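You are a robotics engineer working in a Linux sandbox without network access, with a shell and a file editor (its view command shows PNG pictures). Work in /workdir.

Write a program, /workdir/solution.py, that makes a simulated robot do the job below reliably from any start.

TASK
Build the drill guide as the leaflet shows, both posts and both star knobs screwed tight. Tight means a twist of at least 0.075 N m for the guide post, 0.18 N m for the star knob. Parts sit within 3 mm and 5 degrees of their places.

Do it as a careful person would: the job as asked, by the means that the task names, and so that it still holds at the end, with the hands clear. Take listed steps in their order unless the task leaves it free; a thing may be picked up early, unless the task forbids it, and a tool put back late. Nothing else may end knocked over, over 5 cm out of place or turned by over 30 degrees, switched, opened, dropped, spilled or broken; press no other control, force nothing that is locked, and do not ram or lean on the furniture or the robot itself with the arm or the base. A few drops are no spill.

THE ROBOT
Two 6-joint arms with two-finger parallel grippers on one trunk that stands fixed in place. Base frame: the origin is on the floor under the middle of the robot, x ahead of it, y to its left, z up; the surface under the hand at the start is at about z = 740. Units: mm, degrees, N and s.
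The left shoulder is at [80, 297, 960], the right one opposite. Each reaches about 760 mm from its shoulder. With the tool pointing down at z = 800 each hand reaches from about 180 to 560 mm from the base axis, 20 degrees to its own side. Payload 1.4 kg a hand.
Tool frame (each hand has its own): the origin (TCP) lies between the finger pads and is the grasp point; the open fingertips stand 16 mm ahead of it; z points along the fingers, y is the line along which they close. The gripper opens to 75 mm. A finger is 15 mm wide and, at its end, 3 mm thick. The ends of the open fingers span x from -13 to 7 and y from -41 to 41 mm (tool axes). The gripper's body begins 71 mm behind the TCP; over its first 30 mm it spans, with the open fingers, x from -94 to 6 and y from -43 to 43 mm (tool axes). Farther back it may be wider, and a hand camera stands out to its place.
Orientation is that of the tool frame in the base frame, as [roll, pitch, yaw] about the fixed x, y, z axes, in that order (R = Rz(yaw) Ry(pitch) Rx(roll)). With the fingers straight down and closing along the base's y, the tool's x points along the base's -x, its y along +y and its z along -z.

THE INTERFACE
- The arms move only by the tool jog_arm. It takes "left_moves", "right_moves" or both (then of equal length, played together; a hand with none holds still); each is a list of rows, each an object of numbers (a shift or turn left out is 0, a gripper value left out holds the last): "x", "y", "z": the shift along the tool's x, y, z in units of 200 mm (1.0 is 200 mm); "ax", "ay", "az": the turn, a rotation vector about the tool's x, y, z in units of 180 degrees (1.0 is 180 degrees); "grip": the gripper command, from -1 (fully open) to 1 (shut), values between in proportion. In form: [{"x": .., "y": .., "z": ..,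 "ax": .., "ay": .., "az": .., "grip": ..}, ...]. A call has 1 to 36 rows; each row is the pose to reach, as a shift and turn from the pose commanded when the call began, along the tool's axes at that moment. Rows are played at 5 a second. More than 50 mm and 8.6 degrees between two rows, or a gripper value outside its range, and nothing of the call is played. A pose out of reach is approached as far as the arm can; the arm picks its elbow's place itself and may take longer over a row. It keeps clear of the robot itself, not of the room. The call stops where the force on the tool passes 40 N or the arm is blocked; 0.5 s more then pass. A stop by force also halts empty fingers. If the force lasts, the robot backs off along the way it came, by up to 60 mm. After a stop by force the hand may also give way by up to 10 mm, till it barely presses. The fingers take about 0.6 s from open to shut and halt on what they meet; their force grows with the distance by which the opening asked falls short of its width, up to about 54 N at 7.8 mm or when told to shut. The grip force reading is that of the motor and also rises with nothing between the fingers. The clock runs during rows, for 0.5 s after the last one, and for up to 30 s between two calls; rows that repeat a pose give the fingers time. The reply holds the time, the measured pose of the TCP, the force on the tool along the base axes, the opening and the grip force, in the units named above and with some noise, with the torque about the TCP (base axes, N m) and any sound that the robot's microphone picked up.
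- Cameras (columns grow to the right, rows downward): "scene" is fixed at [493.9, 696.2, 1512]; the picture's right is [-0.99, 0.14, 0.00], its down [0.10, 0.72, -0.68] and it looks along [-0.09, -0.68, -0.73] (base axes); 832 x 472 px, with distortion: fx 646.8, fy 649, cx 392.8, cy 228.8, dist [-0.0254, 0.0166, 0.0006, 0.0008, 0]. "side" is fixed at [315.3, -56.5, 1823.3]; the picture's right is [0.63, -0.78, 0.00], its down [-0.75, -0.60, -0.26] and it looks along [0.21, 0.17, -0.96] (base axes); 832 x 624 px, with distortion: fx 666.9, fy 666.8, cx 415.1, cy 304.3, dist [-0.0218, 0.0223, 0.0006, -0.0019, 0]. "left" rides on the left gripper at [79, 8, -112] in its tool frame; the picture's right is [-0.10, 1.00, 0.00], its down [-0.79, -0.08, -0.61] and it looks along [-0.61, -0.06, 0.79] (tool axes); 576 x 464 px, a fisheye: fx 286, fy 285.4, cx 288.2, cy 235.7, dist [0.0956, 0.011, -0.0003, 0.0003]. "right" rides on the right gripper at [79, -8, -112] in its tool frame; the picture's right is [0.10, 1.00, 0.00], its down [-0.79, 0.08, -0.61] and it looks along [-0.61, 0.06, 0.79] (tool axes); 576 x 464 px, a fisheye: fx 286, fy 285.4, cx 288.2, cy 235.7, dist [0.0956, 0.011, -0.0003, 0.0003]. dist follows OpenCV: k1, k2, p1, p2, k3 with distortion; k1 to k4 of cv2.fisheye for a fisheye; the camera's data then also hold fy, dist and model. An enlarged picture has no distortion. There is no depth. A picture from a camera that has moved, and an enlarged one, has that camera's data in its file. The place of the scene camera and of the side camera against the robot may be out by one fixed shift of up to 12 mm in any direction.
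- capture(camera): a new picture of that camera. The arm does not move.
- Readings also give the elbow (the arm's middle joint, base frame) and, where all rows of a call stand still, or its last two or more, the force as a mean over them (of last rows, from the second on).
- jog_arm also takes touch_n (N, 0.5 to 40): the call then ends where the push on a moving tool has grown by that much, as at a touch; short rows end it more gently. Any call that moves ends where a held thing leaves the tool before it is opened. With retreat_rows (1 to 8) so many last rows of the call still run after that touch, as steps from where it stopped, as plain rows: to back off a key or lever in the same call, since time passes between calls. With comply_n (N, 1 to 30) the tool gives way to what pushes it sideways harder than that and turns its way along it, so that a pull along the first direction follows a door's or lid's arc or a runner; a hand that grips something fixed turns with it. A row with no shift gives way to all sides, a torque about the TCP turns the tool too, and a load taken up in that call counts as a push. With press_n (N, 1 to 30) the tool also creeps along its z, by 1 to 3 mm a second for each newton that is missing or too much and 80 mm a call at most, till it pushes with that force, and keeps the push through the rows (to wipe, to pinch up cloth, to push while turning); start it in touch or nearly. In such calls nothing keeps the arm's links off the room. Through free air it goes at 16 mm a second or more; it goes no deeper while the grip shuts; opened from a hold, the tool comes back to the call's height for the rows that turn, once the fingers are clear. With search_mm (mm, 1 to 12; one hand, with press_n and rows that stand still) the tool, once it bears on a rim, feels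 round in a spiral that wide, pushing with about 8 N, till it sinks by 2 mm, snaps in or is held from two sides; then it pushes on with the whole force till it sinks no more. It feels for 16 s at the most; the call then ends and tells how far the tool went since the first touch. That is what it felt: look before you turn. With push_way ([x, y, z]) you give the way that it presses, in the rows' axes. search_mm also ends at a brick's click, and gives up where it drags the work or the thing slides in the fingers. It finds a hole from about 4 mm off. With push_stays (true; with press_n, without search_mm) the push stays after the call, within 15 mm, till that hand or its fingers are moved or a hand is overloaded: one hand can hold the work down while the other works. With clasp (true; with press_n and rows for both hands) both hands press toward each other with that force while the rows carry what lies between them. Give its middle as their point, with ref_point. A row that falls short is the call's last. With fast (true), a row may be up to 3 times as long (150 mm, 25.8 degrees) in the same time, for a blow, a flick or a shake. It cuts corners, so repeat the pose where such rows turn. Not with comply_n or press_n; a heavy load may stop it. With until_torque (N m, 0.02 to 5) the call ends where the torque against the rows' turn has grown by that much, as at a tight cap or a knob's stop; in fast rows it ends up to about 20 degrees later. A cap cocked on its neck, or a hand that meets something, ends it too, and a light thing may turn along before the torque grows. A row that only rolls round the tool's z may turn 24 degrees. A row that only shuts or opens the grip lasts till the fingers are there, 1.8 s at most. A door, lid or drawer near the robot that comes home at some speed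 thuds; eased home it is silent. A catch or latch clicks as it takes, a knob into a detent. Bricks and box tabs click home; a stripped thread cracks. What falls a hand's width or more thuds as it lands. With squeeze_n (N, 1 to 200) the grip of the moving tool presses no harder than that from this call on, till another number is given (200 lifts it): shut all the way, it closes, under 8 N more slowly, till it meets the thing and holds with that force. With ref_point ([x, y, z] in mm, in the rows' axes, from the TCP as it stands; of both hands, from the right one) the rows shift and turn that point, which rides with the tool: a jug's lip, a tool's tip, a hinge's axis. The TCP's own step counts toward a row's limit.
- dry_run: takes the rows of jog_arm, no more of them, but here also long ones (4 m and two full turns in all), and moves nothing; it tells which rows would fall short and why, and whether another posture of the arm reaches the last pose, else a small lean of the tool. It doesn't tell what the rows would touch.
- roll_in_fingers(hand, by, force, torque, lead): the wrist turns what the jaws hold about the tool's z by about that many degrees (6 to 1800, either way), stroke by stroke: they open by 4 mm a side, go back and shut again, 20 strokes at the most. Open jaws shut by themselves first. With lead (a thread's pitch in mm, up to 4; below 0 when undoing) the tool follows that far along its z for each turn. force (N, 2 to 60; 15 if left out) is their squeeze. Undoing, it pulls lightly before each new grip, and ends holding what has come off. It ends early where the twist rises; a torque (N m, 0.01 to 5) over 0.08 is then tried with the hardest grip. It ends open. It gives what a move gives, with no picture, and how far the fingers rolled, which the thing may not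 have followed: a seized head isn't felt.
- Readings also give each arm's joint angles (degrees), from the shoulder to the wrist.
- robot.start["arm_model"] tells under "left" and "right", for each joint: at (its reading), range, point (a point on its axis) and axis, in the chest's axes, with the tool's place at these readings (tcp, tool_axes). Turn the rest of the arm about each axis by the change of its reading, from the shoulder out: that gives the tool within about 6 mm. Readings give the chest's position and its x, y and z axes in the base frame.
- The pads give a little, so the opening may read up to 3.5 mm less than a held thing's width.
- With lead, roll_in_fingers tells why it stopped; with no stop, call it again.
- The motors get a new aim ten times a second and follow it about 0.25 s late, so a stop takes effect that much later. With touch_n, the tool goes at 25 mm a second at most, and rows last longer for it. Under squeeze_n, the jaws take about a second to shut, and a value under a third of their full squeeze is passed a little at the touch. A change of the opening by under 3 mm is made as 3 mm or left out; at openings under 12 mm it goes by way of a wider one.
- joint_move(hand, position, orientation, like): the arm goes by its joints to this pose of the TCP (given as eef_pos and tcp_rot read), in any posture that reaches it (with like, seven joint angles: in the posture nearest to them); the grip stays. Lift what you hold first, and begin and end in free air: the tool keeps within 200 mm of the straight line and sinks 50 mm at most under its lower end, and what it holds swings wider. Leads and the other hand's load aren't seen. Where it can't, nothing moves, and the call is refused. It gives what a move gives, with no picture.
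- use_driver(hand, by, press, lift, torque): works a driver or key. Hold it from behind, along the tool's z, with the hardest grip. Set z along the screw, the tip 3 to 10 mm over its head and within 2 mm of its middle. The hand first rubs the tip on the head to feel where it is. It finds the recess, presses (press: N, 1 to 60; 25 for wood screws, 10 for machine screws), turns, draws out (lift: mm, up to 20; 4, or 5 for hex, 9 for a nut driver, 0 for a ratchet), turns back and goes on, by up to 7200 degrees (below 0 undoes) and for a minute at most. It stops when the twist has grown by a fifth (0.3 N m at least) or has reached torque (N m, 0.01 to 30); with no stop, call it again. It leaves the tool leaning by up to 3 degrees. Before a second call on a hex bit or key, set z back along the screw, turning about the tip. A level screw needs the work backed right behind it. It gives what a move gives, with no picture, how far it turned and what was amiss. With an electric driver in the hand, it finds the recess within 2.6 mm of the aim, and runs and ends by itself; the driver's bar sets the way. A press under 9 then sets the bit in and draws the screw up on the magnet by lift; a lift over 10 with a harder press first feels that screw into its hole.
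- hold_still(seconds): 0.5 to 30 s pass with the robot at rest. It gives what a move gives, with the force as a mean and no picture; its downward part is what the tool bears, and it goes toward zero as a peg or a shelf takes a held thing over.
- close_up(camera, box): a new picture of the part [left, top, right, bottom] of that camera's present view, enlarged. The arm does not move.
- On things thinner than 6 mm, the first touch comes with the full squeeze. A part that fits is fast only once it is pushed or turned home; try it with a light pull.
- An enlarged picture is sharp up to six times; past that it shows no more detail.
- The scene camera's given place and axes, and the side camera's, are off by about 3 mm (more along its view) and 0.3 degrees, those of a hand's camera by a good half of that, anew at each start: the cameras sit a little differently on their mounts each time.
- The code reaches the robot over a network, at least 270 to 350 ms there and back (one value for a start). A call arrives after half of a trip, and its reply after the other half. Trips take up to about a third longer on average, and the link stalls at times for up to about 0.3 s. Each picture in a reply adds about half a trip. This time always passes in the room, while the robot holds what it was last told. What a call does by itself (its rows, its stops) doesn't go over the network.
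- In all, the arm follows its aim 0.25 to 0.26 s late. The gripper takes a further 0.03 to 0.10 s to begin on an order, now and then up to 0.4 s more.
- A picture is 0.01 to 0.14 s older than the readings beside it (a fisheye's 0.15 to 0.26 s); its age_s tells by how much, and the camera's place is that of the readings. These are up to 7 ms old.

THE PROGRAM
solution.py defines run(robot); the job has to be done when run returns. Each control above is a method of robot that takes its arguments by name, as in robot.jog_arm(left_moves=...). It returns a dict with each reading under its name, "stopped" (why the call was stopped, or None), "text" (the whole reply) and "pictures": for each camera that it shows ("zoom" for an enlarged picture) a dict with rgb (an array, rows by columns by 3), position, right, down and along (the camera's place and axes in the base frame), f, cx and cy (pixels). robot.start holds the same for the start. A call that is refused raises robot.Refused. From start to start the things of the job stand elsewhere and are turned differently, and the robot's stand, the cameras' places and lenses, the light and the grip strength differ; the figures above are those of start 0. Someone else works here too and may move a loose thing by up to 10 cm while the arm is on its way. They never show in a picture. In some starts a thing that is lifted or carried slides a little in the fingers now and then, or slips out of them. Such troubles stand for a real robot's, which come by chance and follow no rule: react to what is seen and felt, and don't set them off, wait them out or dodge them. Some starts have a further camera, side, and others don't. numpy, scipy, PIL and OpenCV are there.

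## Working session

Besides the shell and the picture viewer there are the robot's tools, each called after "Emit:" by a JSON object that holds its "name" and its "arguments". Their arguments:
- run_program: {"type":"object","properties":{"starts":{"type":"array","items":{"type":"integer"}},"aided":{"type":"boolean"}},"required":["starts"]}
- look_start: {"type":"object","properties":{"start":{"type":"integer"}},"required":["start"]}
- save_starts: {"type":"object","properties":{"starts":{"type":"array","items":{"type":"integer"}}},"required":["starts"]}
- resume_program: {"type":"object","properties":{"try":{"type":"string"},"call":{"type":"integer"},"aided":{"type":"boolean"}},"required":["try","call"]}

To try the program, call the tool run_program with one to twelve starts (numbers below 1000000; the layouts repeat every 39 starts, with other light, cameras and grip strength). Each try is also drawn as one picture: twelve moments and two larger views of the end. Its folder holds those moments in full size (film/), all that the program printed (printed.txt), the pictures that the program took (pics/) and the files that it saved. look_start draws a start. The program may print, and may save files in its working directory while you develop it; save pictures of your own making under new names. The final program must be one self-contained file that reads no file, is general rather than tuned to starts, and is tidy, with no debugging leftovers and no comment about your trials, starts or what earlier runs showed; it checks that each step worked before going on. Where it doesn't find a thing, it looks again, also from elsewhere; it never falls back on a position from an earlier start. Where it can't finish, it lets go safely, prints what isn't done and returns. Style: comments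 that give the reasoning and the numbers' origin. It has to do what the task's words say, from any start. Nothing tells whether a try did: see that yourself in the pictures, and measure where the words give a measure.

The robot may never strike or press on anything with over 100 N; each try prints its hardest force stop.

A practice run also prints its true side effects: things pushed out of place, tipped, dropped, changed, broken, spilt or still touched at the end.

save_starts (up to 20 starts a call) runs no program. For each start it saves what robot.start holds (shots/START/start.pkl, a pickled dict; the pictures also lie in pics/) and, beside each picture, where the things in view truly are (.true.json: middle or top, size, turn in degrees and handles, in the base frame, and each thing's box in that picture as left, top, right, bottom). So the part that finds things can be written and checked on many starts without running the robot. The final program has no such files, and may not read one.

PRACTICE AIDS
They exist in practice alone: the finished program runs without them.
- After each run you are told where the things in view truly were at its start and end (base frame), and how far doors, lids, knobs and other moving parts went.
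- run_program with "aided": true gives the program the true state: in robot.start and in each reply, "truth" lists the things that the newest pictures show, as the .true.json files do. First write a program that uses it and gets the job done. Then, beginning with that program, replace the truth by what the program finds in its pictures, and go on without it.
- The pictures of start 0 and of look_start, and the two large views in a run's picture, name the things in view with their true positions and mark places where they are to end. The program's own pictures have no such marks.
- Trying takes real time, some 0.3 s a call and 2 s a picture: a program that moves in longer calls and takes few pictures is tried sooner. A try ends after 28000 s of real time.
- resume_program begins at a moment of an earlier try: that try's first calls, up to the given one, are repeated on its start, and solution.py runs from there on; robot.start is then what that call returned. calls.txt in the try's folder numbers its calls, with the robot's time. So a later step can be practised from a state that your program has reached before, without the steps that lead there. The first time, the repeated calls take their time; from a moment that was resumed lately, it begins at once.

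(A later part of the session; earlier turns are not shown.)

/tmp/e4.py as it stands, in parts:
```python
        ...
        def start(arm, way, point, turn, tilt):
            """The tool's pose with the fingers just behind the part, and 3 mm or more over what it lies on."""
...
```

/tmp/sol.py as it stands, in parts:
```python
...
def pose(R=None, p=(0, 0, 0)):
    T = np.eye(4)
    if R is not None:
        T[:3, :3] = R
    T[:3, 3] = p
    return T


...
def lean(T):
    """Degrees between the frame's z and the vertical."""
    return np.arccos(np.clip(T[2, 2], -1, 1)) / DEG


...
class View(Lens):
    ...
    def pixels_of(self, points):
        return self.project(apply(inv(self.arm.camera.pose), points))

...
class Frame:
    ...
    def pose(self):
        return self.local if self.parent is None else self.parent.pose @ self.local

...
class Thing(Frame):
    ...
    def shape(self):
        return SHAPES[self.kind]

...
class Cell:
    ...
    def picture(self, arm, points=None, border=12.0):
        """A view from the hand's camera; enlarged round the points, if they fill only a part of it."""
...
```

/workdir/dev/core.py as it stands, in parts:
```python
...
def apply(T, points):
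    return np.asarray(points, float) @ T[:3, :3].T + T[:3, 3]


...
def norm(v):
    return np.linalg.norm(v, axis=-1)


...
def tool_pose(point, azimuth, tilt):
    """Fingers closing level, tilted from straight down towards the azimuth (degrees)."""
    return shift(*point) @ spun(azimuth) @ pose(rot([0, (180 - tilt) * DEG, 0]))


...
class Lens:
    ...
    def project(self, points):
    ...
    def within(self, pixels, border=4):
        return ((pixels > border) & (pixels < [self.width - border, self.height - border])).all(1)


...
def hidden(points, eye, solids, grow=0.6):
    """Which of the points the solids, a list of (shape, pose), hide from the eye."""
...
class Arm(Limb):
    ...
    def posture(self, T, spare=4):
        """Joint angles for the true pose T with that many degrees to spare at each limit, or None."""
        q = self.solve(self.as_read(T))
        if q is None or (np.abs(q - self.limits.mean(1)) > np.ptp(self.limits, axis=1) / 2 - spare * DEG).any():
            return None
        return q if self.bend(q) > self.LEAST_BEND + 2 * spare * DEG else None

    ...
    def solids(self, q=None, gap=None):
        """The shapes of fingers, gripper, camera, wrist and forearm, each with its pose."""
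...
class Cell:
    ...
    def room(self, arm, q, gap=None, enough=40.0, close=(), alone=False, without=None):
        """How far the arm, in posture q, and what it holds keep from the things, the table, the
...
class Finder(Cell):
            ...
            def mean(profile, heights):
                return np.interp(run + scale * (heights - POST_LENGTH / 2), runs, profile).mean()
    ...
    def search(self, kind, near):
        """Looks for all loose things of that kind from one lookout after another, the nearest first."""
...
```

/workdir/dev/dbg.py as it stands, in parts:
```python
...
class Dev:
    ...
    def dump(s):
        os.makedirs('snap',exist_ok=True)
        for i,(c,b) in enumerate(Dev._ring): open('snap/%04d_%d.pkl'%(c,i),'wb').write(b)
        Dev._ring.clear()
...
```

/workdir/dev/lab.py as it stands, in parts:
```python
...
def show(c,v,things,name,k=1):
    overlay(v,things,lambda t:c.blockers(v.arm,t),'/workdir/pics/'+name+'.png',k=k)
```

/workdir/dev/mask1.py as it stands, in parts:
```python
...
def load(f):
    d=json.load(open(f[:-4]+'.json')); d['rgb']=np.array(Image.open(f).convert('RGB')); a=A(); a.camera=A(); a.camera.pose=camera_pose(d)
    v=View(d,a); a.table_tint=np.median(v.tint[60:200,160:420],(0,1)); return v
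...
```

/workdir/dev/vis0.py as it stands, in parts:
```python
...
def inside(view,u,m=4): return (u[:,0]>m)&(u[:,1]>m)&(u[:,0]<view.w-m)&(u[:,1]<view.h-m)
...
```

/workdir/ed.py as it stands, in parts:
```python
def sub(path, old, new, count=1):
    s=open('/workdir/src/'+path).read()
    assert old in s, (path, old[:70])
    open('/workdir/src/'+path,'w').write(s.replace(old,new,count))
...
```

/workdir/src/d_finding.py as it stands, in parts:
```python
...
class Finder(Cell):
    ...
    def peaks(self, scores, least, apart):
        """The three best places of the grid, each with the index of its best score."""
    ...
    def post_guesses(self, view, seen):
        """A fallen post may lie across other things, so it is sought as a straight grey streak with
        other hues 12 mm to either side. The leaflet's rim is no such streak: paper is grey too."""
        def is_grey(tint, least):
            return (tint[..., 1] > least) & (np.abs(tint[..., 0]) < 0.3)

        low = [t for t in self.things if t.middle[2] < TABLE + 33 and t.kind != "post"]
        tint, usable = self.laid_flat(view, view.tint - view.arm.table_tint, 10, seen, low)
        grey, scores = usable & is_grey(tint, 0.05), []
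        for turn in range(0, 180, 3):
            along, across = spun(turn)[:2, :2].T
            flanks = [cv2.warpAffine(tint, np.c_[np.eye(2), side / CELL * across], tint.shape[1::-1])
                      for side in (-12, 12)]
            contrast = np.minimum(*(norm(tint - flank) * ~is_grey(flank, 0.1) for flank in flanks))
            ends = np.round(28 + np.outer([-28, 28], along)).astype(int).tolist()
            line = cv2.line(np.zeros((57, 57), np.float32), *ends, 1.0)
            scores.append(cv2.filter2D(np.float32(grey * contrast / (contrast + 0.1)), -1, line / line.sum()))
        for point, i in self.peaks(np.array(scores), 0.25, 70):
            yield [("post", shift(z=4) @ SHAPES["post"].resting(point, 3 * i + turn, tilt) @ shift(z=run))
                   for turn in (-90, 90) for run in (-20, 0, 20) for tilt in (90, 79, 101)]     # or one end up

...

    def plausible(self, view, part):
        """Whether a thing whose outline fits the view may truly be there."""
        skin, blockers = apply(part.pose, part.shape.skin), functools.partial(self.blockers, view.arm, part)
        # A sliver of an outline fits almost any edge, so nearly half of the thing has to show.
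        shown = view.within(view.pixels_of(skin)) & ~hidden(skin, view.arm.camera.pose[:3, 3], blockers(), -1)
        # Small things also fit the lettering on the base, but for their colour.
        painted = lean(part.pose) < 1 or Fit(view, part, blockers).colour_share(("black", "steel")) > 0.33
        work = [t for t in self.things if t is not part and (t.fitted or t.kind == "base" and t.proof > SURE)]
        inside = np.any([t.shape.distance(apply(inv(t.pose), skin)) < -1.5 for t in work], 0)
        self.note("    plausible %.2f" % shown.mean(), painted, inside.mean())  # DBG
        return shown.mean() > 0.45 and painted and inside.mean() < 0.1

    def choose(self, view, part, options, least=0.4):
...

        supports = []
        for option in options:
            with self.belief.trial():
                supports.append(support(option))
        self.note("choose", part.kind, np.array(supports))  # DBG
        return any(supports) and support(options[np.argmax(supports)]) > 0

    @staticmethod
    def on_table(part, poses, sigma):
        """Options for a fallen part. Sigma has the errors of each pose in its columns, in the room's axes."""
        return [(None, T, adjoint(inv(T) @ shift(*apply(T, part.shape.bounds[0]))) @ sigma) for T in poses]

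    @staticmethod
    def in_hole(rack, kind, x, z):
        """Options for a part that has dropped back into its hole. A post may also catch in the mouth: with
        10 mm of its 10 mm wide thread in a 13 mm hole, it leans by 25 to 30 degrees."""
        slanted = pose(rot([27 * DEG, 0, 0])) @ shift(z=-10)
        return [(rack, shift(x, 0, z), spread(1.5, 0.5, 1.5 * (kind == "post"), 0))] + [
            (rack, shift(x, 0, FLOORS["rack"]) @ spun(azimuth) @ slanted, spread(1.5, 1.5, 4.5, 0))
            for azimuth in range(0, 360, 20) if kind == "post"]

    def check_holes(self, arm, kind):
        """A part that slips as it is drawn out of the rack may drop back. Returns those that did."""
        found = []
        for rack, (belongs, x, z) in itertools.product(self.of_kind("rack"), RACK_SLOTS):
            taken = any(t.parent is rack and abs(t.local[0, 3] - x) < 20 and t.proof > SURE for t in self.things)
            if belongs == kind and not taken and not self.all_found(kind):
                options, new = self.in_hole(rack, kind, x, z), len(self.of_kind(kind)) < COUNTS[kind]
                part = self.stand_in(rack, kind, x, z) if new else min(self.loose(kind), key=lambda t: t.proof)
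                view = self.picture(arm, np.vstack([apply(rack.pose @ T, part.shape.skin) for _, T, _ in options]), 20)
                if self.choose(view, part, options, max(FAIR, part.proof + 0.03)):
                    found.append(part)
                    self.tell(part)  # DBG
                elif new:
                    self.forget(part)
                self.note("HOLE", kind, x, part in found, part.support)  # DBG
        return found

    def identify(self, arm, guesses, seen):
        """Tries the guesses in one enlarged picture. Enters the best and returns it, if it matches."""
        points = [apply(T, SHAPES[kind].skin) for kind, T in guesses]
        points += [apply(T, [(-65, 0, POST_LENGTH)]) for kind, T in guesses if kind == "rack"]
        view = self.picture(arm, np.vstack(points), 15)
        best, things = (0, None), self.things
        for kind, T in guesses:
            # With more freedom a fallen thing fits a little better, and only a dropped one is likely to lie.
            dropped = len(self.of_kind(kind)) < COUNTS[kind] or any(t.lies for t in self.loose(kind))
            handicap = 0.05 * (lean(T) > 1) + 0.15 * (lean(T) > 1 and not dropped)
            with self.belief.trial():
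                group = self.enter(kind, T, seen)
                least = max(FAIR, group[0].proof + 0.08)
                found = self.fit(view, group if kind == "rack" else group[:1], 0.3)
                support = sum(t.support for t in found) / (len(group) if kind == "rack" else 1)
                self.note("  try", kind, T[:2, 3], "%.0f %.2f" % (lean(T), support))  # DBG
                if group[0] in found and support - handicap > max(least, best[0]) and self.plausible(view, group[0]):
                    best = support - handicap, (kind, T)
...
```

```bash
cd /workdir; python3 - <<'EOF'
import glob,re,numpy as np
T=[];F=[]
for log in sorted(glob.glob('runs/044*/log.txt')):
    true=None; L=open(log).read().split('\n'); cur=None
    for l in L:
        m=re.search(r'TRUTH moved post \[([^\]]*)\] tilt (\d+)',l)
        if m: true=np.array(m[1].split(),float) if int(m[2])>60 else None
        m=re.search(r'post believed .* true \[([^\]]*)\] \[[^\]]*\] (\d+)',l)
        if m and int(m[2])>60: true=np.array(m[1].split(),float)
        m=re.search(r'peak \[([^\]]*)\] \d+ (\S+)',l)
        if m:
            cur=None
            if true is not None:
                p=np.array(m[1].split(),float); d=np.linalg.norm((p-true)[:2]); cur=[float(m[2]),d,0,[],log[5:-8],l.split()[0]]; (T if d<35 else F if d>100 else []).append(cur)
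        m=re.search(r'try post .* (\S+)$',l)
        if m and cur: cur[2]=max(cur[2],float(m[1]))
        m=re.search(r'plausible (\S+) (\w+) (\S+)',l)
        if m and cur: cur[3].append(float(m[3]))
print('true',len(T)); print(' '.join('%.2f/%.2f%s'%(t[0],t[2],'!%.2f'%min(t[3]) if t[3] and min(t[3])>=0.1 else '') for t in sorted(T)))
print('false',len(F)); print(' '.join('%.2f/%.2f%s'%(t[0],t[2],'!%.2f'%min(t[3]) if t[3] and min(t[3])>=0.1 else '') for t in sorted(F) if t[2]>0.46 or t[0]>0.4))
EOF
cat > dev/lk2.py <<'EOF'
from lab import *
class R:
    Refused=Exception
r=R(); r.start=pickle.load(open(f'/workdir/shots/0/start.pkl','rb'))
class J(Job):
    def note(s,*a): pass
j=J(r); arm=j.arms[0]
P=np.array([(x,y,745) for x in range(150,700,20) for y in range(-100,600,20)],float)
def cover(T,q):
    cam=T@arm.mount; p=apply(inv(cam),P); ok=(p[:,2]>20)&arm.lens.within(arm.lens.project(p),25)
    return ok&~hidden(P,cam[:3,3],arm.solids(q,75)[:3],3)
near=(P[:,0]<310)&(P[:,1]<480)&(P[:,1]>-50)
def margin(q): return (np.ptp(arm.limits,axis=1)/2-np.abs(q-arm.limits.mean(1))).min()/DEG
for x,y,az,tilt in LOOKOUTS:
    T=tool_pose((x,y,1030),az,tilt); q=arm.posture(T,0); print((x,y,az,tilt),np.round(q/DEG),'margin %.0f near %.2f'%(margin(q),cover(T,q)[near].mean()))
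res=[]
for x,y,az,tilt in itertools.product(range(200,400,20),range(100,460,40),range(-90,91,15),(0,5,10,20)):
    T=tool_pose((x,y,1030),az,tilt); q=arm.posture(T,7)
    if q is not None and q[2]<148*DEG and j.room(arm,q,alone=True)>35: res.append((round(cover(T,q)[near].mean(),2),x,y,az,tilt,round(margin(q)),np.round(q/DEG).tolist()))
for x in sorted(res)[::-1][:12]: print(x)
EOF
cd dev; python3 lk2.py
```

```text
true 50
0.20/0.00 0.30/0.46 0.36/0.35 0.37/0.71!0.15 0.39/0.44 0.39/0.54!0.17 0.39/0.50!0.15 0.40/0.72!0.16 0.46/0.56!0.31 0.46/0.56!0.23 0.47/0.54 0.55/0.45 0.57/0.54!0.28 0.57/0.55 0.58/0.50!0.16 0.58/0.42 0.58/0.54!0.18 0.58/0.49!0.17 0.58/0.40 0.58/0.40 0.59/0.42 0.59/0.58 0.59/0.36 0.59/0.54!0.13 0.60/0.39 0.60/0.52!0.18 0.60/0.43 0.60/0.36 0.61/0.50!0.26 0.61/0.55!0.17 0.61/0.54!0.16 0.62/0.47!0.23 0.62/0.44 0.62/0.43 0.62/0.00 0.62/0.55 0.62/0.36 0.62/0.40 0.63/0.00 0.64/0.49!0.26 0.65/0.60 0.67/0.63 0.67/0.51!0.16 0.68/0.60 0.68/0.51!0.17 0.69/0.69 0.69/0.56!0.12 0.70/0.80 0.71/0.74 0.72/0.75
false 495
0.26/0.62 0.27/0.48!0.21 0.27/0.47 0.28/0.52 0.29/0.63!0.22 0.29/0.54 0.30/0.47 0.31/0.50 0.31/0.55!0.21 0.31/0.50!0.22 0.31/0.49 0.32/0.60 0.32/0.54 0.33/0.52 0.34/0.49!0.22 0.34/0.51!0.21 0.34/0.62 0.35/0.48!0.27 0.35/0.61 0.35/0.53 0.35/0.51 0.35/0.51!0.22 0.36/0.54 0.36/0.56!0.31 0.36/0.62 0.36/0.56 0.36/0.61 0.36/0.50!0.22 0.37/0.47 0.38/0.50!0.21 0.38/0.47!0.30 0.39/0.55!0.18 0.39/0.50!0.22 0.40/0.65!0.24 0.40/0.47!0.23 0.40/0.46 0.40/0.48 0.40/0.39 0.40/0.44 0.41/0.55 0.41/0.47!0.21 0.42/0.47 0.44/0.57!0.23 0.44/0.46 0.44/0.00 0.45/0.56 0.47/0.53!0.25 0.54/0.44 0.55/0.49!0.23 0.57/0.45 0.57/0.39 0.58/0.41 0.60/0.36 0.62/0.36 0.63/0.42 0.69/0.52
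(360, 215, 0, 8) [15. 12. 79. 81. 92. 15.] margin 7 near 0.07
(450, 200, 0, 26) [16. 16. 76. 63. 97. 14.] margin 25 near 0.00
(400, 60, -20, 15) [35. 33. 50. 83. 94. 15.] margin 5 near 0.00
(400, 400, 0, 15) [-16.  15.  75.  75.  86. -16.] margin 13 near 0.00
(290, 250, 0, 0) [10.  2. 91. 87. 90. 10.] margin 1 near 0.75
(480, 60, -25, 30) [30. 33. 53. 64. 93.  5.] margin 24 near 0.00
(480, 380, 20, 30) [-10.  17.  75.  58.  95.   9.] margin 30 near 0.00
(np.float64(0.84), 260, 380, -15, 10, 7, [-20.0, -11.0, 102.0, 81.0, 84.0, -34.0])
(np.float64(0.84), 220, 420, -15, 20, 8, [-41.0, -19.0, 108.0, 80.0, 74.0, -54.0])
(np.float64(0.82), 200, 340, -15, 20, 7, [-19.0, -33.0, 116.0, 81.0, 79.0, -33.0])
(np.float64(0.81), 260, 420, -30, 20, 8, [-34.0, -11.0, 102.0, 80.0, 72.0, -63.0])
(np.float64(0.81), 240, 340, 0, 10, 7, [-12.0, -17.0, 107.0, 81.0, 88.0, -11.0])
(np.float64(0.81), 220, 380, -15, 20, 9, [-30.0, -25.0, 112.0, 79.0, 76.0, -43.0])
(np.float64(0.8), 280, 420, -15, 10, 8, [-26.0, -3.0, 95.0, 80.0, 83.0, -41.0])
(np.float64(0.8), 240, 380, 0, 10, 7, [-22.0, -15.0, 105.0, 81.0, 86.0, -22.0])
(np.float64(0.79), 260, 340, -15, 10, 8, [-10.0, -13.0, 104.0, 80.0, 86.0, -24.0])
(np.float64(0.79), 240, 300, 0, 10, 7, [0.0, -18.0, 107.0, 81.0, 90.0, 0.0])
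(np.float64(0.78), 300, 380, -30, 10, 7, [-16.0, -3.0, 95.0, 81.0, 83.0, -46.0])
(np.float64(0.78), 240, 380, -30, 20, 8, [-28.0, -20.0, 108.0, 80.0, 73.0, -56.0])
```

```bash
cd /workdir; cat > /tmp/e3.py <<'EOF'
from ed import *
sub('d_finding.py','(290, 250, 0, 0)','(230, 300, 0, 14)')
sub('d_finding.py','''self.peaks(np.array(scores), 0.25, 70):''','''self.peaks(np.array(scores), 0.45, 70):     # a post gets 0.55 to 0.7''')
sub('d_finding.py','''        return shown.mean() > 0.45 and painted and inside.mean() < 0.1
''','''        # A post that lies on the base seems to be in it, until it is seen from the side.
        return shown.mean() > 0.45 and painted and (inside.mean() < 0.1 or part.kind == "post")
''')
sub('d_finding.py','''            # With more freedom a fallen thing fits a little better, and only a dropped one is likely to lie.
''','''            # With more freedom a fallen thing fits a little better, and only a dropped one is likely to lie.
            # A post has its streak to speak for it.
''')
sub('d_finding.py','''0.15 * (lean(T) > 1 and not dropped)''','''0.15 * (lean(T) > 1 and not dropped) - 0.1 * (kind == "post")''')
EOF
PYTHONPATH=. python3 /tmp/e3.py; ./build.sh; python3 final.py /tmp/sol.py; cd dev; sed -i 's/^res=\[\]/raise SystemExit/' lk2.py; python3 lk2.py; cd ..; sed -n '/def check_lean/,/def search/p' src/d_finding.py; grep -n "def survey" -A22 src/d_finding.py;  grep -E "^ *(8[0-4]) " runs/044_start130/log.txt | grep -E "choose|HOLE" | cut -c1-170
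```

```text
2655 lines; longest 120 over120: 0
(360, 215, 0, 8) [15. 12. 79. 81. 92. 15.] margin 7 near 0.07
(450, 200, 0, 26) [16. 16. 76. 63. 97. 14.] margin 25 near 0.00
(400, 60, -20, 15) [35. 33. 50. 83. 94. 15.] margin 5 near 0.00
(400, 400, 0, 15) [-16.  15.  75.  75.  86. -16.] margin 13 near 0.00
(230, 300, 0, 14) [  0. -24. 111.  79.  90.   0.] margin 9 near 0.76
(480, 60, -25, 30) [30. 33. 53. 64. 93.  5.] margin 24 near 0.00
(480, 380, 20, 30) [-10.  17.  75.  58.  95.   9.] margin 30 near 0.00
    def check_lean(self, post):
        """Of a post in the rack, too, one view tells only the plane that it shares with the eye."""
        rack, line = post.parent, post.middle - post.eye
        slot = min(RACK_SLOTS, key=lambda slot: abs(slot[1] - post.local[0, 3]))
        normal = unit(cross(post.pose[:3, 2], line)) @ rack.pose[:3, :3]
        options = [option for option in self.in_hole(rack, *slot) if abs(option[1][:3, 2] @ normal) < np.sin(6 * DEG)]
        options.append((rack, post.local, spread(1.5, 1.5, 3, 0)))
        points = np.vstack([apply(rack.pose @ T, post.shape.skin) for _, T, _ in options])
        for arm in self.from_aside(points, self.family(rack), line):
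            view = self.picture(arm, points, 35)
            self.fit(view, [rack])
            if self.choose(view, post, options):
                self.tell(post)  # DBG
                return

    def survey(self):
        """Finds all things, from as many lookouts as it takes."""
        for i, (arm, T) in enumerate(self.lookouts()):
            if i >= 4 and all(self.all_found(kind) for kind in COUNTS if kind != "rack"):
                break
            if self.go_looking(arm, T):
                if arm.table_tint is None:
                    self.calibrate(arm)
                self.scan(arm)

    def search(self, kind, near):
465:    def survey(self):
466-        """Finds all things, from as many lookouts as it takes."""
467-        for i, (arm, T) in enumerate(self.lookouts()):
468-            if i >= 4 and all(self.all_found(kind) for kind in COUNTS if kind != "rack"):
469-                break
470-            if self.go_looking(arm, T):
471-                if arm.table_tint is None:
472-                    self.calibrate(arm)
473-                self.scan(arm)
474-
475-    def search(self, kind, near):
476-        """Looks for all loose things of that kind from one lookout after another, the nearest first."""
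477-        def distance(lookout):
478-            """With some chance in it, so that a search that is repeated gets other views."""
479-            return norm(apply(lookout[1], (-100, 0, 260))[:2] - near[:2]) + self.random.uniform(0, 80)
480-
481-        # A fallen part that was missed may fit the same wrong pose again, so it is sought afresh.
482-        for thing in self.loose(kind):
483-            if lean(thing.pose) > 12 and not thing.proof:
484-                self.forget(thing)
485-        sure = [thing for thing in self.loose(kind) if thing.proof > SURE]
486-        for i, (arm, T) in enumerate(sorted(self.lookouts(), key=distance)):
487-            if self.go_looking(arm, T):
 84   141 choose post [0.   0.46 0.42 0.   0.   0.   0.   0.   0.   0.   0.   0.   0.   0.   0.58 0.   0.   0.   0.  ]
 84   141 HOLE post 0 True 0.58
```

```bash
cd /workdir; cat > /tmp/e4.py <<'EOF'
from ed import *
sub('d_finding.py','''    def plausible(self, view, part):
        """Whether a thing whose outline fits the view may truly be there."""
        skin, blockers = apply(part.pose, part.shape.skin), functools.partial(self.blockers, view.arm, part)
        # A sliver of an outline fits almost any edge, so nearly half of the thing has to show.
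        shown = view.within(view.pixels_of(skin)) & ~hidden(skin, view.arm.camera.pose[:3, 3], blockers(), -1)
''','''    @staticmethod
    def shows(view, skin, solids):
        """A sliver of an outline fits almost any edge, so nearly half of a thing has to show past the solids."""
        shown = view.within(view.pixels_of(skin)) & ~hidden(skin, view.arm.camera.pose[:3, 3], solids, -1)
        return shown.mean() > 0.45

    def plausible(self, view, part):
        """Whether a thing whose outline fits the view may truly be there."""
        skin, blockers = apply(part.pose, part.shape.skin), functools.partial(self.blockers, view.arm, part)
''')
sub('d_finding.py','''        self.note("    plausible %.2f" % shown.mean(), painted, inside.mean())  # DBG
''','''        self.note("    plausible", self.shows(view, skin, blockers()), painted, inside.mean())  # DBG
''')
sub('d_finding.py','return shown.mean() > 0.45 and painted and','return self.shows(view, skin, blockers()) and painted and')
sub('d_finding.py','''                view = self.picture(arm, np.vstack([apply(rack.pose @ T, part.shape.skin) for _, T, _ in options]), 20)
''','''                skins = [apply(rack.pose @ T, part.shape.skin) for _, T, _ in options]
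                view = self.picture(arm, np.vstack(skins), 20)
                options = [option for option, skin in zip(options, skins) if self.shows(view, skin, arm.solids())]
''')
EOF
PYTHONPATH=. python3 /tmp/e4.py; ./build.sh; python3 final.py /tmp/sol.py
python3 - <<'EOF'
import json
p={str(n):dict(steps=[2,3],drop=[2,3],screw=[],tries=7,rows=(5,12)) for n in (130,132,137,140,141,142,143)}
p.update({str(n):dict(steps=[0,1,2],drop=[],screw=[],tries=4,lift={"1":[4,4],"2":[4,4,4]},only_upright=True) for n in (144,145,146)})
json.dump(p,open('/workdir/dev/plans.json','w'))
EOF
```

```text
2661 lines; longest 120 over120: 0
```

Emit:
{"name": "run_program", "arguments": {"starts": [130,132,137,140,141,142,143,144,145,146], "aided": true}}

```text
start 130: the program ran to its end; ended at 399 s after 223 calls; force stops 0; side effects: none; picture: runs/045_start130/film.png
truly, at the start (base frame, mm): drill guide base middle [408.0, -42.0, 753.0], turned -83.0 degrees; centre insert middle [440.0, 120.0, 752.0], turned -77.0 degrees; drill bush middle [591.0, 106.0, 770.0], turned -109.0 degrees; spring seat middle [374.0, 80.0, 747.0], turned -81.0 degrees; return spring middle [512.0, 80.0, 767.0], turned -78.0 degrees; spring seat middle [482.0, 308.0, 747.0], turned -81.0 degrees; return spring middle [395.0, 236.0, 767.0], turned -55.0 degrees; chuck carriage middle [577.0, -185.0, 806.0], turned -102.0 degrees; top yoke middle [429.0, -236.0, 748.0], turned -70.0 degrees; guide post middle [632.0, 224.0, 836.0], turned -19.0 degrees; star knob middle [550.0, -391.0, 750.0], turned 29.0 degrees; guide post middle [611.0, 163.0, 836.0], turned -19.0 degrees; star knob middle [416.0, -401.0, 750.0], turned -14.0 degrees; carriage rest middle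 [577.0, -185.0, 776.0], turned -102.0 degrees
truly, at the end (base frame, mm): drill guide base middle [403.0, -47.0, 753.0], turned -79.0 degrees; centre insert middle [440.0, 120.0, 752.0], turned -77.0 degrees; drill bush middle [591.0, 106.0, 770.0], turned -109.0 degrees; spring seat middle [302.0, 185.0, 747.0], turned 0.0 degrees; return spring middle [512.0, 80.0, 767.0], turned -78.0 degrees; spring seat middle [482.0, 308.0, 747.0], turned -81.0 degrees; return spring middle [395.0, 236.0, 767.0], turned -55.0 degrees; chuck carriage middle [577.0, -185.0, 806.0], turned -102.0 degrees; top yoke middle [429.0, -236.0, 748.0], turned -70.0 degrees; guide post middle [414.0, -105.0, 847.0], turned -53.0 degrees; star knob middle [550.0, -391.0, 750.0], turned 29.0 degrees; guide post middle [391.0, 12.0, 847.0], turned 89.0 degrees; star knob middle [416.0, -401.0, 750.0], turned -14.0 degrees; carriage rest middle [577.0, -185.0, 776.0], turned -102.0 degrees
Trying again: the post is not in its place
Trying again: the post would not go in
Trying again: the post would not go in
Trying again: the post is not in its place
Trying again: things have moved round the post

start 132: the program ran to its end; ended at 559 s after 311 calls; force stops 0; side effects: none; picture: runs/045_start132/film.png
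truly, at the start (base frame, mm): drill guide base middle [413.0, -14.0, 753.0], turned -62.0 degrees; centre insert middle [470.0, 136.0, 752.0], turned -92.0 degrees; drill bush middle [591.0, 130.0, 770.0], turned -86.0 degrees; spring seat middle [435.0, 232.0, 747.0], turned -100.0 degrees; return spring middle [318.0, 186.0, 767.0], turned -79.0 degrees; spring seat middle [504.0, 259.0, 747.0], turned -91.0 degrees; return spring middle [302.0, 268.0, 767.0], turned -119.0 degrees; chuck carriage middle [608.0, -161.0, 806.0], turned -76.0 degrees; top yoke middle [430.0, -225.0, 748.0], turned -105.0 degrees; guide post middle [582.0, 254.0, 836.0], turned 4.0 degrees; star knob middle [402.0, -364.0, 750.0], turned 37.0 degrees; guide post middle [586.0, 190.0, 836.0], turned 4.0 degrees; star knob middle [514.0, -409.0, 750.0], turned 36.0 degrees; post rack middle [587.0, 190.0, 757.0], turned -86.0 degrees
truly, at the end (base frame, mm): drill guide base middle [358.0, 2.0, 753.0], turned -89.0 degrees; centre insert middle [470.0, 136.0, 752.0], turned -92.0 degrees; drill bush middle [590.0, 130.0, 770.0], turned -86.0 degrees; spring seat middle [435.0, 232.0, 747.0], turned -100.0 degrees; return spring middle [318.0, 186.0, 767.0], turned -79.0 degrees; spring seat middle [504.0, 259.0, 747.0], turned -91.0 degrees; return spring middle [302.0, 268.0, 767.0], turned -119.0 degrees; chuck carriage middle [608.0, -161.0, 806.0], turned -76.0 degrees; top yoke middle [432.0, -229.0, 748.0], turned -110.0 degrees; guide post middle [359.0, -58.0, 847.0], turned -81.0 degrees; star knob middle [402.0, -364.0, 750.0], turned 37.0 degrees; guide post middle [358.0, 62.0, 847.0], turned -29.0 degrees; star knob middle [514.0, -409.0, 750.0], turned 36.0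 degrees; post rack middle [586.0, 189.0, 757.0], turned -86.0 degrees
Trying again: the post is not in its place
Trying again: the post is not in its place
Trying again: the post is nowhere to be seen
Trying again: the post is no longer where it was

start 137: the program ran to its end; ended at 426 s after 232 calls; force stops 0; side effects: none; picture: runs/045_start137/film.png
truly, at the start (base frame, mm): drill guide base middle [435.0, -35.0, 753.0], turned -116.0 degrees; centre insert middle [433.0, 145.0, 752.0], turned -74.0 degrees; drill bush middle [642.0, 174.0, 770.0], turned -63.0 degrees; spring seat middle [501.0, 211.0, 747.0], turned -83.0 degrees; return spring middle [408.0, 221.0, 767.0], turned -114.0 degrees; spring seat middle [491.0, 302.0, 747.0], turned -92.0 degrees; return spring middle [439.0, 263.0, 767.0], turned -84.0 degrees; chuck carriage middle [665.0, -181.0, 806.0], turned -85.0 degrees; top yoke middle [365.0, -252.0, 748.0], turned -59.0 degrees; guide post middle [585.0, 285.0, 836.0], turned 27.0 degrees; star knob middle [503.0, -271.0, 750.0], turned -1.0 degrees; guide post middle [615.0, 227.0, 836.0], turned 27.0 degrees; star knob middle [540.0, -341.0, 750.0], turned -6.0 degrees
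truly, at the end (base frame, mm): drill guide base middle [364.0, 2.0, 753.0], turned -89.0 degrees; centre insert middle [433.0, 145.0, 752.0], turned -74.0 degrees; drill bush middle [642.0, 174.0, 770.0], turned -62.0 degrees; spring seat middle [501.0, 211.0, 747.0], turned -83.0 degrees; return spring middle [408.0, 221.0, 767.0], turned -114.0 degrees; spring seat middle [491.0, 302.0, 747.0], turned -92.0 degrees; return spring middle [439.0, 263.0, 767.0], turned -84.0 degrees; chuck carriage middle [665.0, -181.0, 806.0], turned -85.0 degrees; top yoke middle [365.0, -252.0, 748.0], turned -59.0 degrees; guide post middle [364.0, -58.0, 847.0], turned -50.0 degrees; star knob middle [507.0, -277.0, 750.0], turned -5.0 degrees; guide post middle [363.0, 62.0, 847.0], turned 139.0 degrees; star knob middle [540.0, -341.0, 750.0], turned -6.0 degrees; post rack middle [615.0, 227.0, 757.0], turned -63.0 degrees
Trying again: the post was dropped
Trying again: the post slipped out of the fingers
Trying again: the post slipped out of the fingers
Trying again: the post is not in its place

start 140: the program ran to its end; ended at 527 s after 256 calls; force stops 0; side effects: none; picture: runs/045_start140/film.png
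truly, at the start (base frame, mm): drill guide base middle [414.0, 24.0, 753.0], turned -66.0 degrees; centre insert middle [447.0, 198.0, 752.0], turned -88.0 degrees; drill bush middle [604.0, 113.0, 770.0], turned -103.0 degrees; spring seat middle [510.0, 231.0, 747.0], turned -87.0 degrees; return spring middle [340.0, 213.0, 767.0], turned -91.0 degrees; spring seat middle [418.0, 347.0, 747.0], turned -110.0 degrees; return spring middle [390.0, 231.0, 767.0], turned -95.0 degrees; chuck carriage middle [577.0, -68.0, 806.0], turned -96.0 degrees; top yoke middle [410.0, -199.0, 748.0], turned -83.0 degrees; guide post middle [631.0, 235.0, 836.0], turned -13.0 degrees; star knob middle [310.0, -316.0, 750.0], turned -5.0 degrees; guide post middle [617.0, 172.0, 836.0], turned -13.0 degrees; star knob middle [511.0, -273.0, 750.0], turned 1.0 degrees; post rack middle [617.0, 171.0, 757.0], turned -103.0 degrees; carriage rest middle [577.0, -68.0, 776.0], turned -96.0 degrees
truly, at the end (base frame, mm): drill guide base middle [358.0, -5.0, 753.0], turned -89.0 degrees; centre insert middle [447.0, 198.0, 752.0], turned -88.0 degrees; drill bush middle [604.0, 113.0, 770.0], turned -103.0 degrees; spring seat middle [510.0, 231.0, 747.0], turned -87.0 degrees; return spring middle [340.0, 213.0, 767.0], turned -91.0 degrees; spring seat middle [418.0, 347.0, 747.0], turned -110.0 degrees; return spring middle [390.0, 231.0, 767.0], turned -95.0 degrees; chuck carriage middle [577.0, -68.0, 806.0], turned -96.0 degrees; top yoke middle [410.0, -199.0, 748.0], turned -83.0 degrees; guide post middle [356.0, 55.0, 847.0], turned 111.0 degrees; star knob middle [310.0, -316.0, 750.0], turned -5.0 degrees; guide post middle [359.0, -64.0, 847.0], turned 173.0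 degrees; star knob middle [511.0, -273.0, 750.0], turned 1.0 degrees
Trying again: the post is not in its place
Trying again: the post had to be pushed to a freer place
Trying again: the post is not in its place

start 141: the program ran to its end; ended at 425 s after 239 calls; force stops 0; side effects: none; picture: runs/045_start141/film.png
truly, at the start (base frame, mm): drill guide base middle [423.0, 88.0, 753.0], turned -78.0 degrees; centre insert middle [461.0, 227.0, 752.0], turned -121.0 degrees; drill bush middle [613.0, 194.0, 770.0], turned -92.0 degrees; spring seat middle [378.0, 228.0, 747.0], turned -63.0 degrees; return spring middle [298.0, 227.0, 767.0], turned -100.0 degrees; spring seat middle [503.0, 386.0, 747.0], turned -79.0 degrees; return spring middle [433.0, 312.0, 767.0], turned -67.0 degrees; chuck carriage middle [577.0, -98.0, 806.0], turned -110.0 degrees; top yoke middle [361.0, -126.0, 748.0], turned -57.0 degrees; guide post middle [617.0, 319.0, 836.0], turned -2.0 degrees; star knob middle [351.0, -264.0, 750.0], turned -3.0 degrees; guide post middle [615.0, 254.0, 836.0], turned -2.0 degrees; star knob middle [557.0, -293.0, 750.0], turned 13.0 degrees; post rack middle [615.0, 254.0, 757.0], turned -92.0 degrees; carriage rest middle [577.0, -98.0, 776.0], turned -110.0 degrees
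truly, at the end (base frame, mm): drill guide base middle [362.0, 60.0, 753.0], turned -92.0 degrees; centre insert middle [461.0, 227.0, 752.0], turned -121.0 degrees; drill bush middle [613.0, 194.0, 770.0], turned -91.0 degrees; spring seat middle [393.0, 248.0, 747.0], turned -71.0 degrees; return spring middle [298.0, 227.0, 767.0], turned -100.0 degrees; spring seat middle [503.0, 386.0, 747.0], turned -79.0 degrees; return spring middle [433.0, 312.0, 767.0], turned -67.0 degrees; chuck carriage middle [577.0, -98.0, 806.0], turned -110.0 degrees; top yoke middle [361.0, -126.0, 748.0], turned -57.0 degrees; guide post middle [360.0, 0.0, 847.0], turned 83.0 degrees; star knob middle [351.0, -264.0, 750.0], turned -3.0 degrees; guide post middle [365.0, 120.0, 847.0], turned -15.0 degrees; star knob middle [557.0, -293.0, 750.0], turned 13.0 degrees; post rack middle [615.0, 254.0, 757.0], turned -92.0 degrees
Trying again: the post was dropped
Trying again: the post is not in its place
Trying again: the post slipped out of the fingers

start 142: the program ran to its end; ended at 599 s after 294 calls; force stops 0; side effects: none; picture: runs/045_start142/film.png
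truly, at the start (base frame, mm): drill guide base middle [412.0, -19.0, 753.0], turned -111.0 degrees; centre insert middle [466.0, 126.0, 752.0], turned -91.0 degrees; drill bush middle [638.0, 44.0, 770.0], turned -73.0 degrees; spring seat middle [473.0, 182.0, 747.0], turned -97.0 degrees; return spring middle [522.0, 124.0, 767.0], turned -105.0 degrees; spring seat middle [455.0, 239.0, 747.0], turned -93.0 degrees; return spring middle [400.0, 188.0, 767.0], turned -112.0 degrees; chuck carriage middle [636.0, -186.0, 806.0], turned -84.0 degrees; top yoke middle [357.0, -255.0, 748.0], turned -115.0 degrees; guide post middle [602.0, 164.0, 836.0], turned 17.0 degrees; star knob middle [561.0, -288.0, 750.0], turned 34.0 degrees; guide post middle [621.0, 101.0, 836.0], turned 17.0 degrees; star knob middle [367.0, -402.0, 750.0], turned 6.0 degrees; carriage rest middle [636.0, -186.0, 776.0], turned -84.0 degrees; post rack middle [621.0, 101.0, 757.0], turned -73.0 degrees
truly, at the end (base frame, mm): drill guide base middle [409.0, -36.0, 753.0], turned -122.0 degrees; centre insert middle [466.0, 126.0, 752.0], turned -91.0 degrees; drill bush middle [638.0, 44.0, 770.0], turned -73.0 degrees; spring seat middle [473.0, 182.0, 747.0], turned -97.0 degrees; return spring middle [522.0, 124.0, 767.0], turned -105.0 degrees; spring seat middle [455.0, 239.0, 747.0], turned -93.0 degrees; return spring middle [400.0, 188.0, 767.0], turned -112.0 degrees; chuck carriage middle [636.0, -186.0, 806.0], turned -84.0 degrees; top yoke middle [357.0, -255.0, 748.0], turned -115.0 degrees; guide post middle [377.0, -87.0, 847.0], turned 40.0 degrees; star knob middle [561.0, -288.0, 750.0], turned 34.0 degrees; guide post middle [426.0, -15.0, 762.0], turned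 26.0 degrees; star knob middle [367.0, -402.0, 750.0], turned 6.0 degrees
Trying again: the post was dropped
Trying again: the post is not in its place
Trying again: the post is no longer where it was
Trying again: the post is nowhere to be seen
Trying again: the post had to be pushed to a freer place
Trying again: the post would not go in
Trying again: the post would not go in

start 143: the program ran to its end; ended at 461 s after 235 calls; force stops 0; side effects: none; picture: runs/045_start143/film.png
truly, at the start (base frame, mm): drill guide base middle [466.0, -15.0, 753.0], turned -76.0 degrees; centre insert middle [433.0, 129.0, 752.0], turned -60.0 degrees; drill bush middle [689.0, 87.0, 770.0], turned -63.0 degrees; spring seat middle [409.0, 196.0, 747.0], turned -75.0 degrees; return spring middle [498.0, 113.0, 767.0], turned -97.0 degrees; spring seat middle [517.0, 277.0, 747.0], turned -125.0 degrees; return spring middle [442.0, 250.0, 767.0], turned -79.0 degrees; chuck carriage middle [656.0, -186.0, 806.0], turned -60.0 degrees; top yoke middle [486.0, -255.0, 748.0], turned -105.0 degrees; guide post middle [631.0, 198.0, 836.0], turned 27.0 degrees; star knob middle [395.0, -263.0, 750.0], turned 22.0 degrees; guide post middle [661.0, 140.0, 836.0], turned 27.0 degrees; star knob middle [529.0, -379.0, 750.0], turned 34.0 degrees; carriage rest middle [656.0, -186.0, 776.0], turned -60.0 degrees
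truly, at the end (base frame, mm): drill guide base middle [359.0, 1.0, 753.0], turned -92.0 degrees; centre insert middle [433.0, 157.0, 752.0], turned -63.0 degrees; drill bush middle [689.0, 87.0, 770.0], turned -62.0 degrees; spring seat middle [409.0, 196.0, 747.0], turned -75.0 degrees; return spring middle [498.0, 113.0, 767.0], turned -97.0 degrees; spring seat middle [517.0, 277.0, 747.0], turned -125.0 degrees; return spring middle [442.0, 250.0, 767.0], turned -79.0 degrees; chuck carriage middle [656.0, -186.0, 806.0], turned -60.0 degrees; top yoke middle [486.0, -255.0, 748.0], turned -105.0 degrees; guide post middle [357.0, -59.0, 847.0], turned -87.0 degrees; star knob middle [395.0, -263.0, 750.0], turned 22.0 degrees; guide post middle [362.0, 61.0, 847.0], turned 5.0 degrees; star knob middle [529.0, -379.0, 750.0], turned 34.0 degrees
Trying again: the post is not in its place
Trying again: the post is not in its place
Trying again: the post slipped out of the fingers

start 144: the program ran to its end; ended at 628 s after 343 calls; force stops 1, the hardest at 40 N; side effects: none; picture: runs/045_start144/film.png
truly, at the start (base frame, mm): drill guide base middle [402.0, 1.0, 753.0], turned -92.0 degrees; centre insert middle [492.0, 173.0, 752.0], turned -80.0 degrees; drill bush middle [639.0, 90.0, 770.0], turned -102.0 degrees; spring seat middle [410.0, 271.0, 747.0], turned -125.0 degrees; return spring middle [333.0, 185.0, 767.0], turned -117.0 degrees; spring seat middle [399.0, 366.0, 747.0], turned -71.0 degrees; return spring middle [556.0, 342.0, 767.0], turned -122.0 degrees; chuck carriage middle [557.0, -162.0, 806.0], turned -90.0 degrees; top yoke middle [419.0, -200.0, 748.0], turned -91.0 degrees; guide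 post middle [665.0, 213.0, 836.0], turned -12.0 degrees; star knob middle [468.0, -360.0, 750.0], turned 8.0 degrees; guide post middle [651.0, 149.0, 836.0], turned -12.0 degrees; star knob middle [520.0, -327.0, 750.0], turned -31.0 degrees; carriage rest middle [557.0, -162.0, 776.0], turned -90.0 degrees
truly, at the end (base frame, mm): drill guide base middle [359.0, 3.0, 753.0], turned -90.0 degrees; centre insert middle [359.0, 3.0, 757.0], turned -129.0 degrees; drill bush middle [640.0, 90.0, 770.0], turned -100.0 degrees; spring seat middle [410.0, 271.0, 747.0], turned -125.0 degrees; return spring middle [333.0, 185.0, 767.0], turned -117.0 degrees; spring seat middle [399.0, 366.0, 747.0], turned -71.0 degrees; return spring middle [556.0, 342.0, 767.0], turned -122.0 degrees; chuck carriage middle [557.0, -162.0, 806.0], turned -90.0 degrees; top yoke middle [419.0, -200.0, 748.0], turned -91.0 degrees; guide post middle [733.0, 197.0, 822.0], turned -9.0 degrees; star knob middle [468.0, -360.0, 750.0], turned 8.0 degrees; guide post middle [654.0, 154.0, 836.0], turned -11.0 degrees; star knob middle [520.0, -327.0, 750.0], turned -31.0 degrees; carriage rest middle [557.0, -162.0, 776.0], turned -90.0 degrees
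Trying again: the bush was dropped
Trying again: the bush was dropped
Trying again: the bush is no longer where it was
Trying again: the bush can't be brought to its place from where it seems to be
Trying again: the bush can't be brought to its place from where it seems to be
Trying again: the post was dropped
Trying again: things have moved round the post
Trying again: the post had to be pushed to a freer place
Trying again: the post did not come between the fingers
Trying again: the post is no longer where it was
Trying again: the right hand met something

start 145: the program ran to its end; ended at 1081 s after 622 calls; force stops 0; side effects: none; picture: runs/045_start145/film.png
truly, at the start (base frame, mm): drill guide base middle [453.0, -64.0, 753.0], turned -99.0 degrees; centre insert middle [532.0, 70.0, 752.0], turned -80.0 degrees; drill bush middle [698.0, 77.0, 770.0], turned -56.0 degrees; spring seat middle [549.0, 166.0, 747.0], turned -96.0 degrees; return spring middle [490.0, 163.0, 767.0], turned -127.0 degrees; spring seat middle [433.0, 258.0, 747.0], turned -96.0 degrees; return spring middle [476.0, 109.0, 767.0], turned -84.0 degrees; chuck carriage middle [695.0, -230.0, 806.0], turned -72.0 degrees; top yoke middle [446.0, -253.0, 748.0], turned -93.0 degrees; guide post middle [628.0, 180.0, 836.0], turned 34.0 degrees; star knob middle [369.0, -381.0, 750.0], turned 1.0 degrees; guide post middle [665.0, 127.0, 836.0], turned 34.0 degrees; star knob middle [562.0, -314.0, 750.0], turned -5.0 degrees; carriage rest middle [695.0, -230.0, 776.0], turned -72.0 degrees
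truly, at the end (base frame, mm): drill guide base middle [358.0, -3.0, 753.0], turned -88.0 degrees; centre insert middle [359.0, -3.0, 757.0], turned -83.0 degrees; drill bush middle [707.0, 69.0, 782.0], turned -87.0 degrees; spring seat middle [549.0, 166.0, 747.0], turned -96.0 degrees; return spring middle [490.0, 163.0, 767.0], turned -127.0 degrees; spring seat middle [433.0, 258.0, 747.0], turned -96.0 degrees; return spring middle [476.0, 109.0, 767.0], turned -84.0 degrees; chuck carriage middle [695.0, -230.0, 806.0], turned -72.0 degrees; top yoke middle [446.0, -253.0, 748.0], turned -93.0 degrees; guide post middle [838.0, 527.0, 746.0], turned 70.0 degrees; star knob middle [369.0, -381.0, 750.0], turned 1.0 degrees; guide post middle [361.0, -63.0, 847.0], turned 163.0 degrees; star knob middle [562.0, -314.0, 750.0], turned -5.0 degrees
Trying again: the bush was dropped
Trying again: the bush can't be brought to its place from where it seems to be
Trying again: things have moved round the bush
Trying again: the bush can't be brought to its place from where it seems to be
Trying again: the bush can't be brought to its place from where it seems to be
Trying again: the post was dropped
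Trying again: the post was dropped
Trying again: the post is nowhere to be seen
Trying again: the post is no longer where it was
Trying again: the post is no longer where it was

start 146: the program ran to its end; ended at 701 s after 363 calls; force stops 0; side effects: none; picture: runs/045_start146/film.png
truly, at the start (base frame, mm): drill guide base middle [433.0, -7.0, 753.0], turned -82.0 degrees; centre insert middle [463.0, 140.0, 752.0], turned -105.0 degrees; drill bush middle [565.0, 31.0, 770.0], turned -91.0 degrees; spring seat middle [379.0, 145.0, 747.0], turned -93.0 degrees; return spring middle [328.0, 219.0, 767.0], turned -81.0 degrees; spring seat middle [541.0, 288.0, 747.0], turned -62.0 degrees; return spring middle [426.0, 254.0, 767.0], turned -100.0 degrees; chuck carriage middle [587.0, -170.0, 806.0], turned -76.0 degrees; top yoke middle [469.0, -256.0, 748.0], turned -97.0 degrees; guide post middle [567.0, 156.0, 836.0], turned -1.0 degrees; star knob middle [405.0, -390.0, 750.0], turned -34.0 degrees; guide post middle [566.0, 91.0, 836.0], turned -1.0 degrees; star knob middle [562.0, -335.0, 750.0], turned 30.0 degrees; carriage rest middle [587.0, -170.0, 776.0], turned -76.0 degrees; post rack middle [566.0, 91.0, 757.0], turned -91.0 degrees
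truly, at the end (base frame, mm): drill guide base middle [359.0, 5.0, 753.0], turned -89.0 degrees; centre insert middle [359.0, 4.0, 757.0], turned -102.0 degrees; drill bush middle [359.0, 4.0, 765.0], turned -134.0 degrees; spring seat middle [236.0, 111.0, 747.0], turned -143.0 degrees; return spring middle [328.0, 219.0, 767.0], turned -81.0 degrees; spring seat middle [541.0, 288.0, 747.0], turned -62.0 degrees; return spring middle [426.0, 254.0, 767.0], turned -100.0 degrees; chuck carriage middle [587.0, -170.0, 806.0], turned -76.0 degrees; top yoke middle [469.0, -256.0, 748.0], turned -97.0 degrees; guide post middle [455.0, 203.0, 746.0], turned 52.0 degrees; star knob middle [405.0, -390.0, 750.0], turned -34.0 degrees; guide post middle [570.0, 83.0, 836.0], turned -4.0 degrees; star knob middle [562.0, -335.0, 750.0], turned 30.0 degrees; carriage rest middle [587.0, -170.0, 776.0], turned -76.0 degrees
Trying again: the bush was dropped
Trying again: the bush had to be pushed to a freer place
Trying again: things have moved round the bush
Trying again: the bush slipped out of the fingers
Trying again: the post was dropped
Trying again: the post was dropped
Trying again: the post was dropped
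Trying again: the post slipped out of the fingers
Trying again: the post can't be made out in the fingers
Trying again: the post can't be made out in the fingers
```

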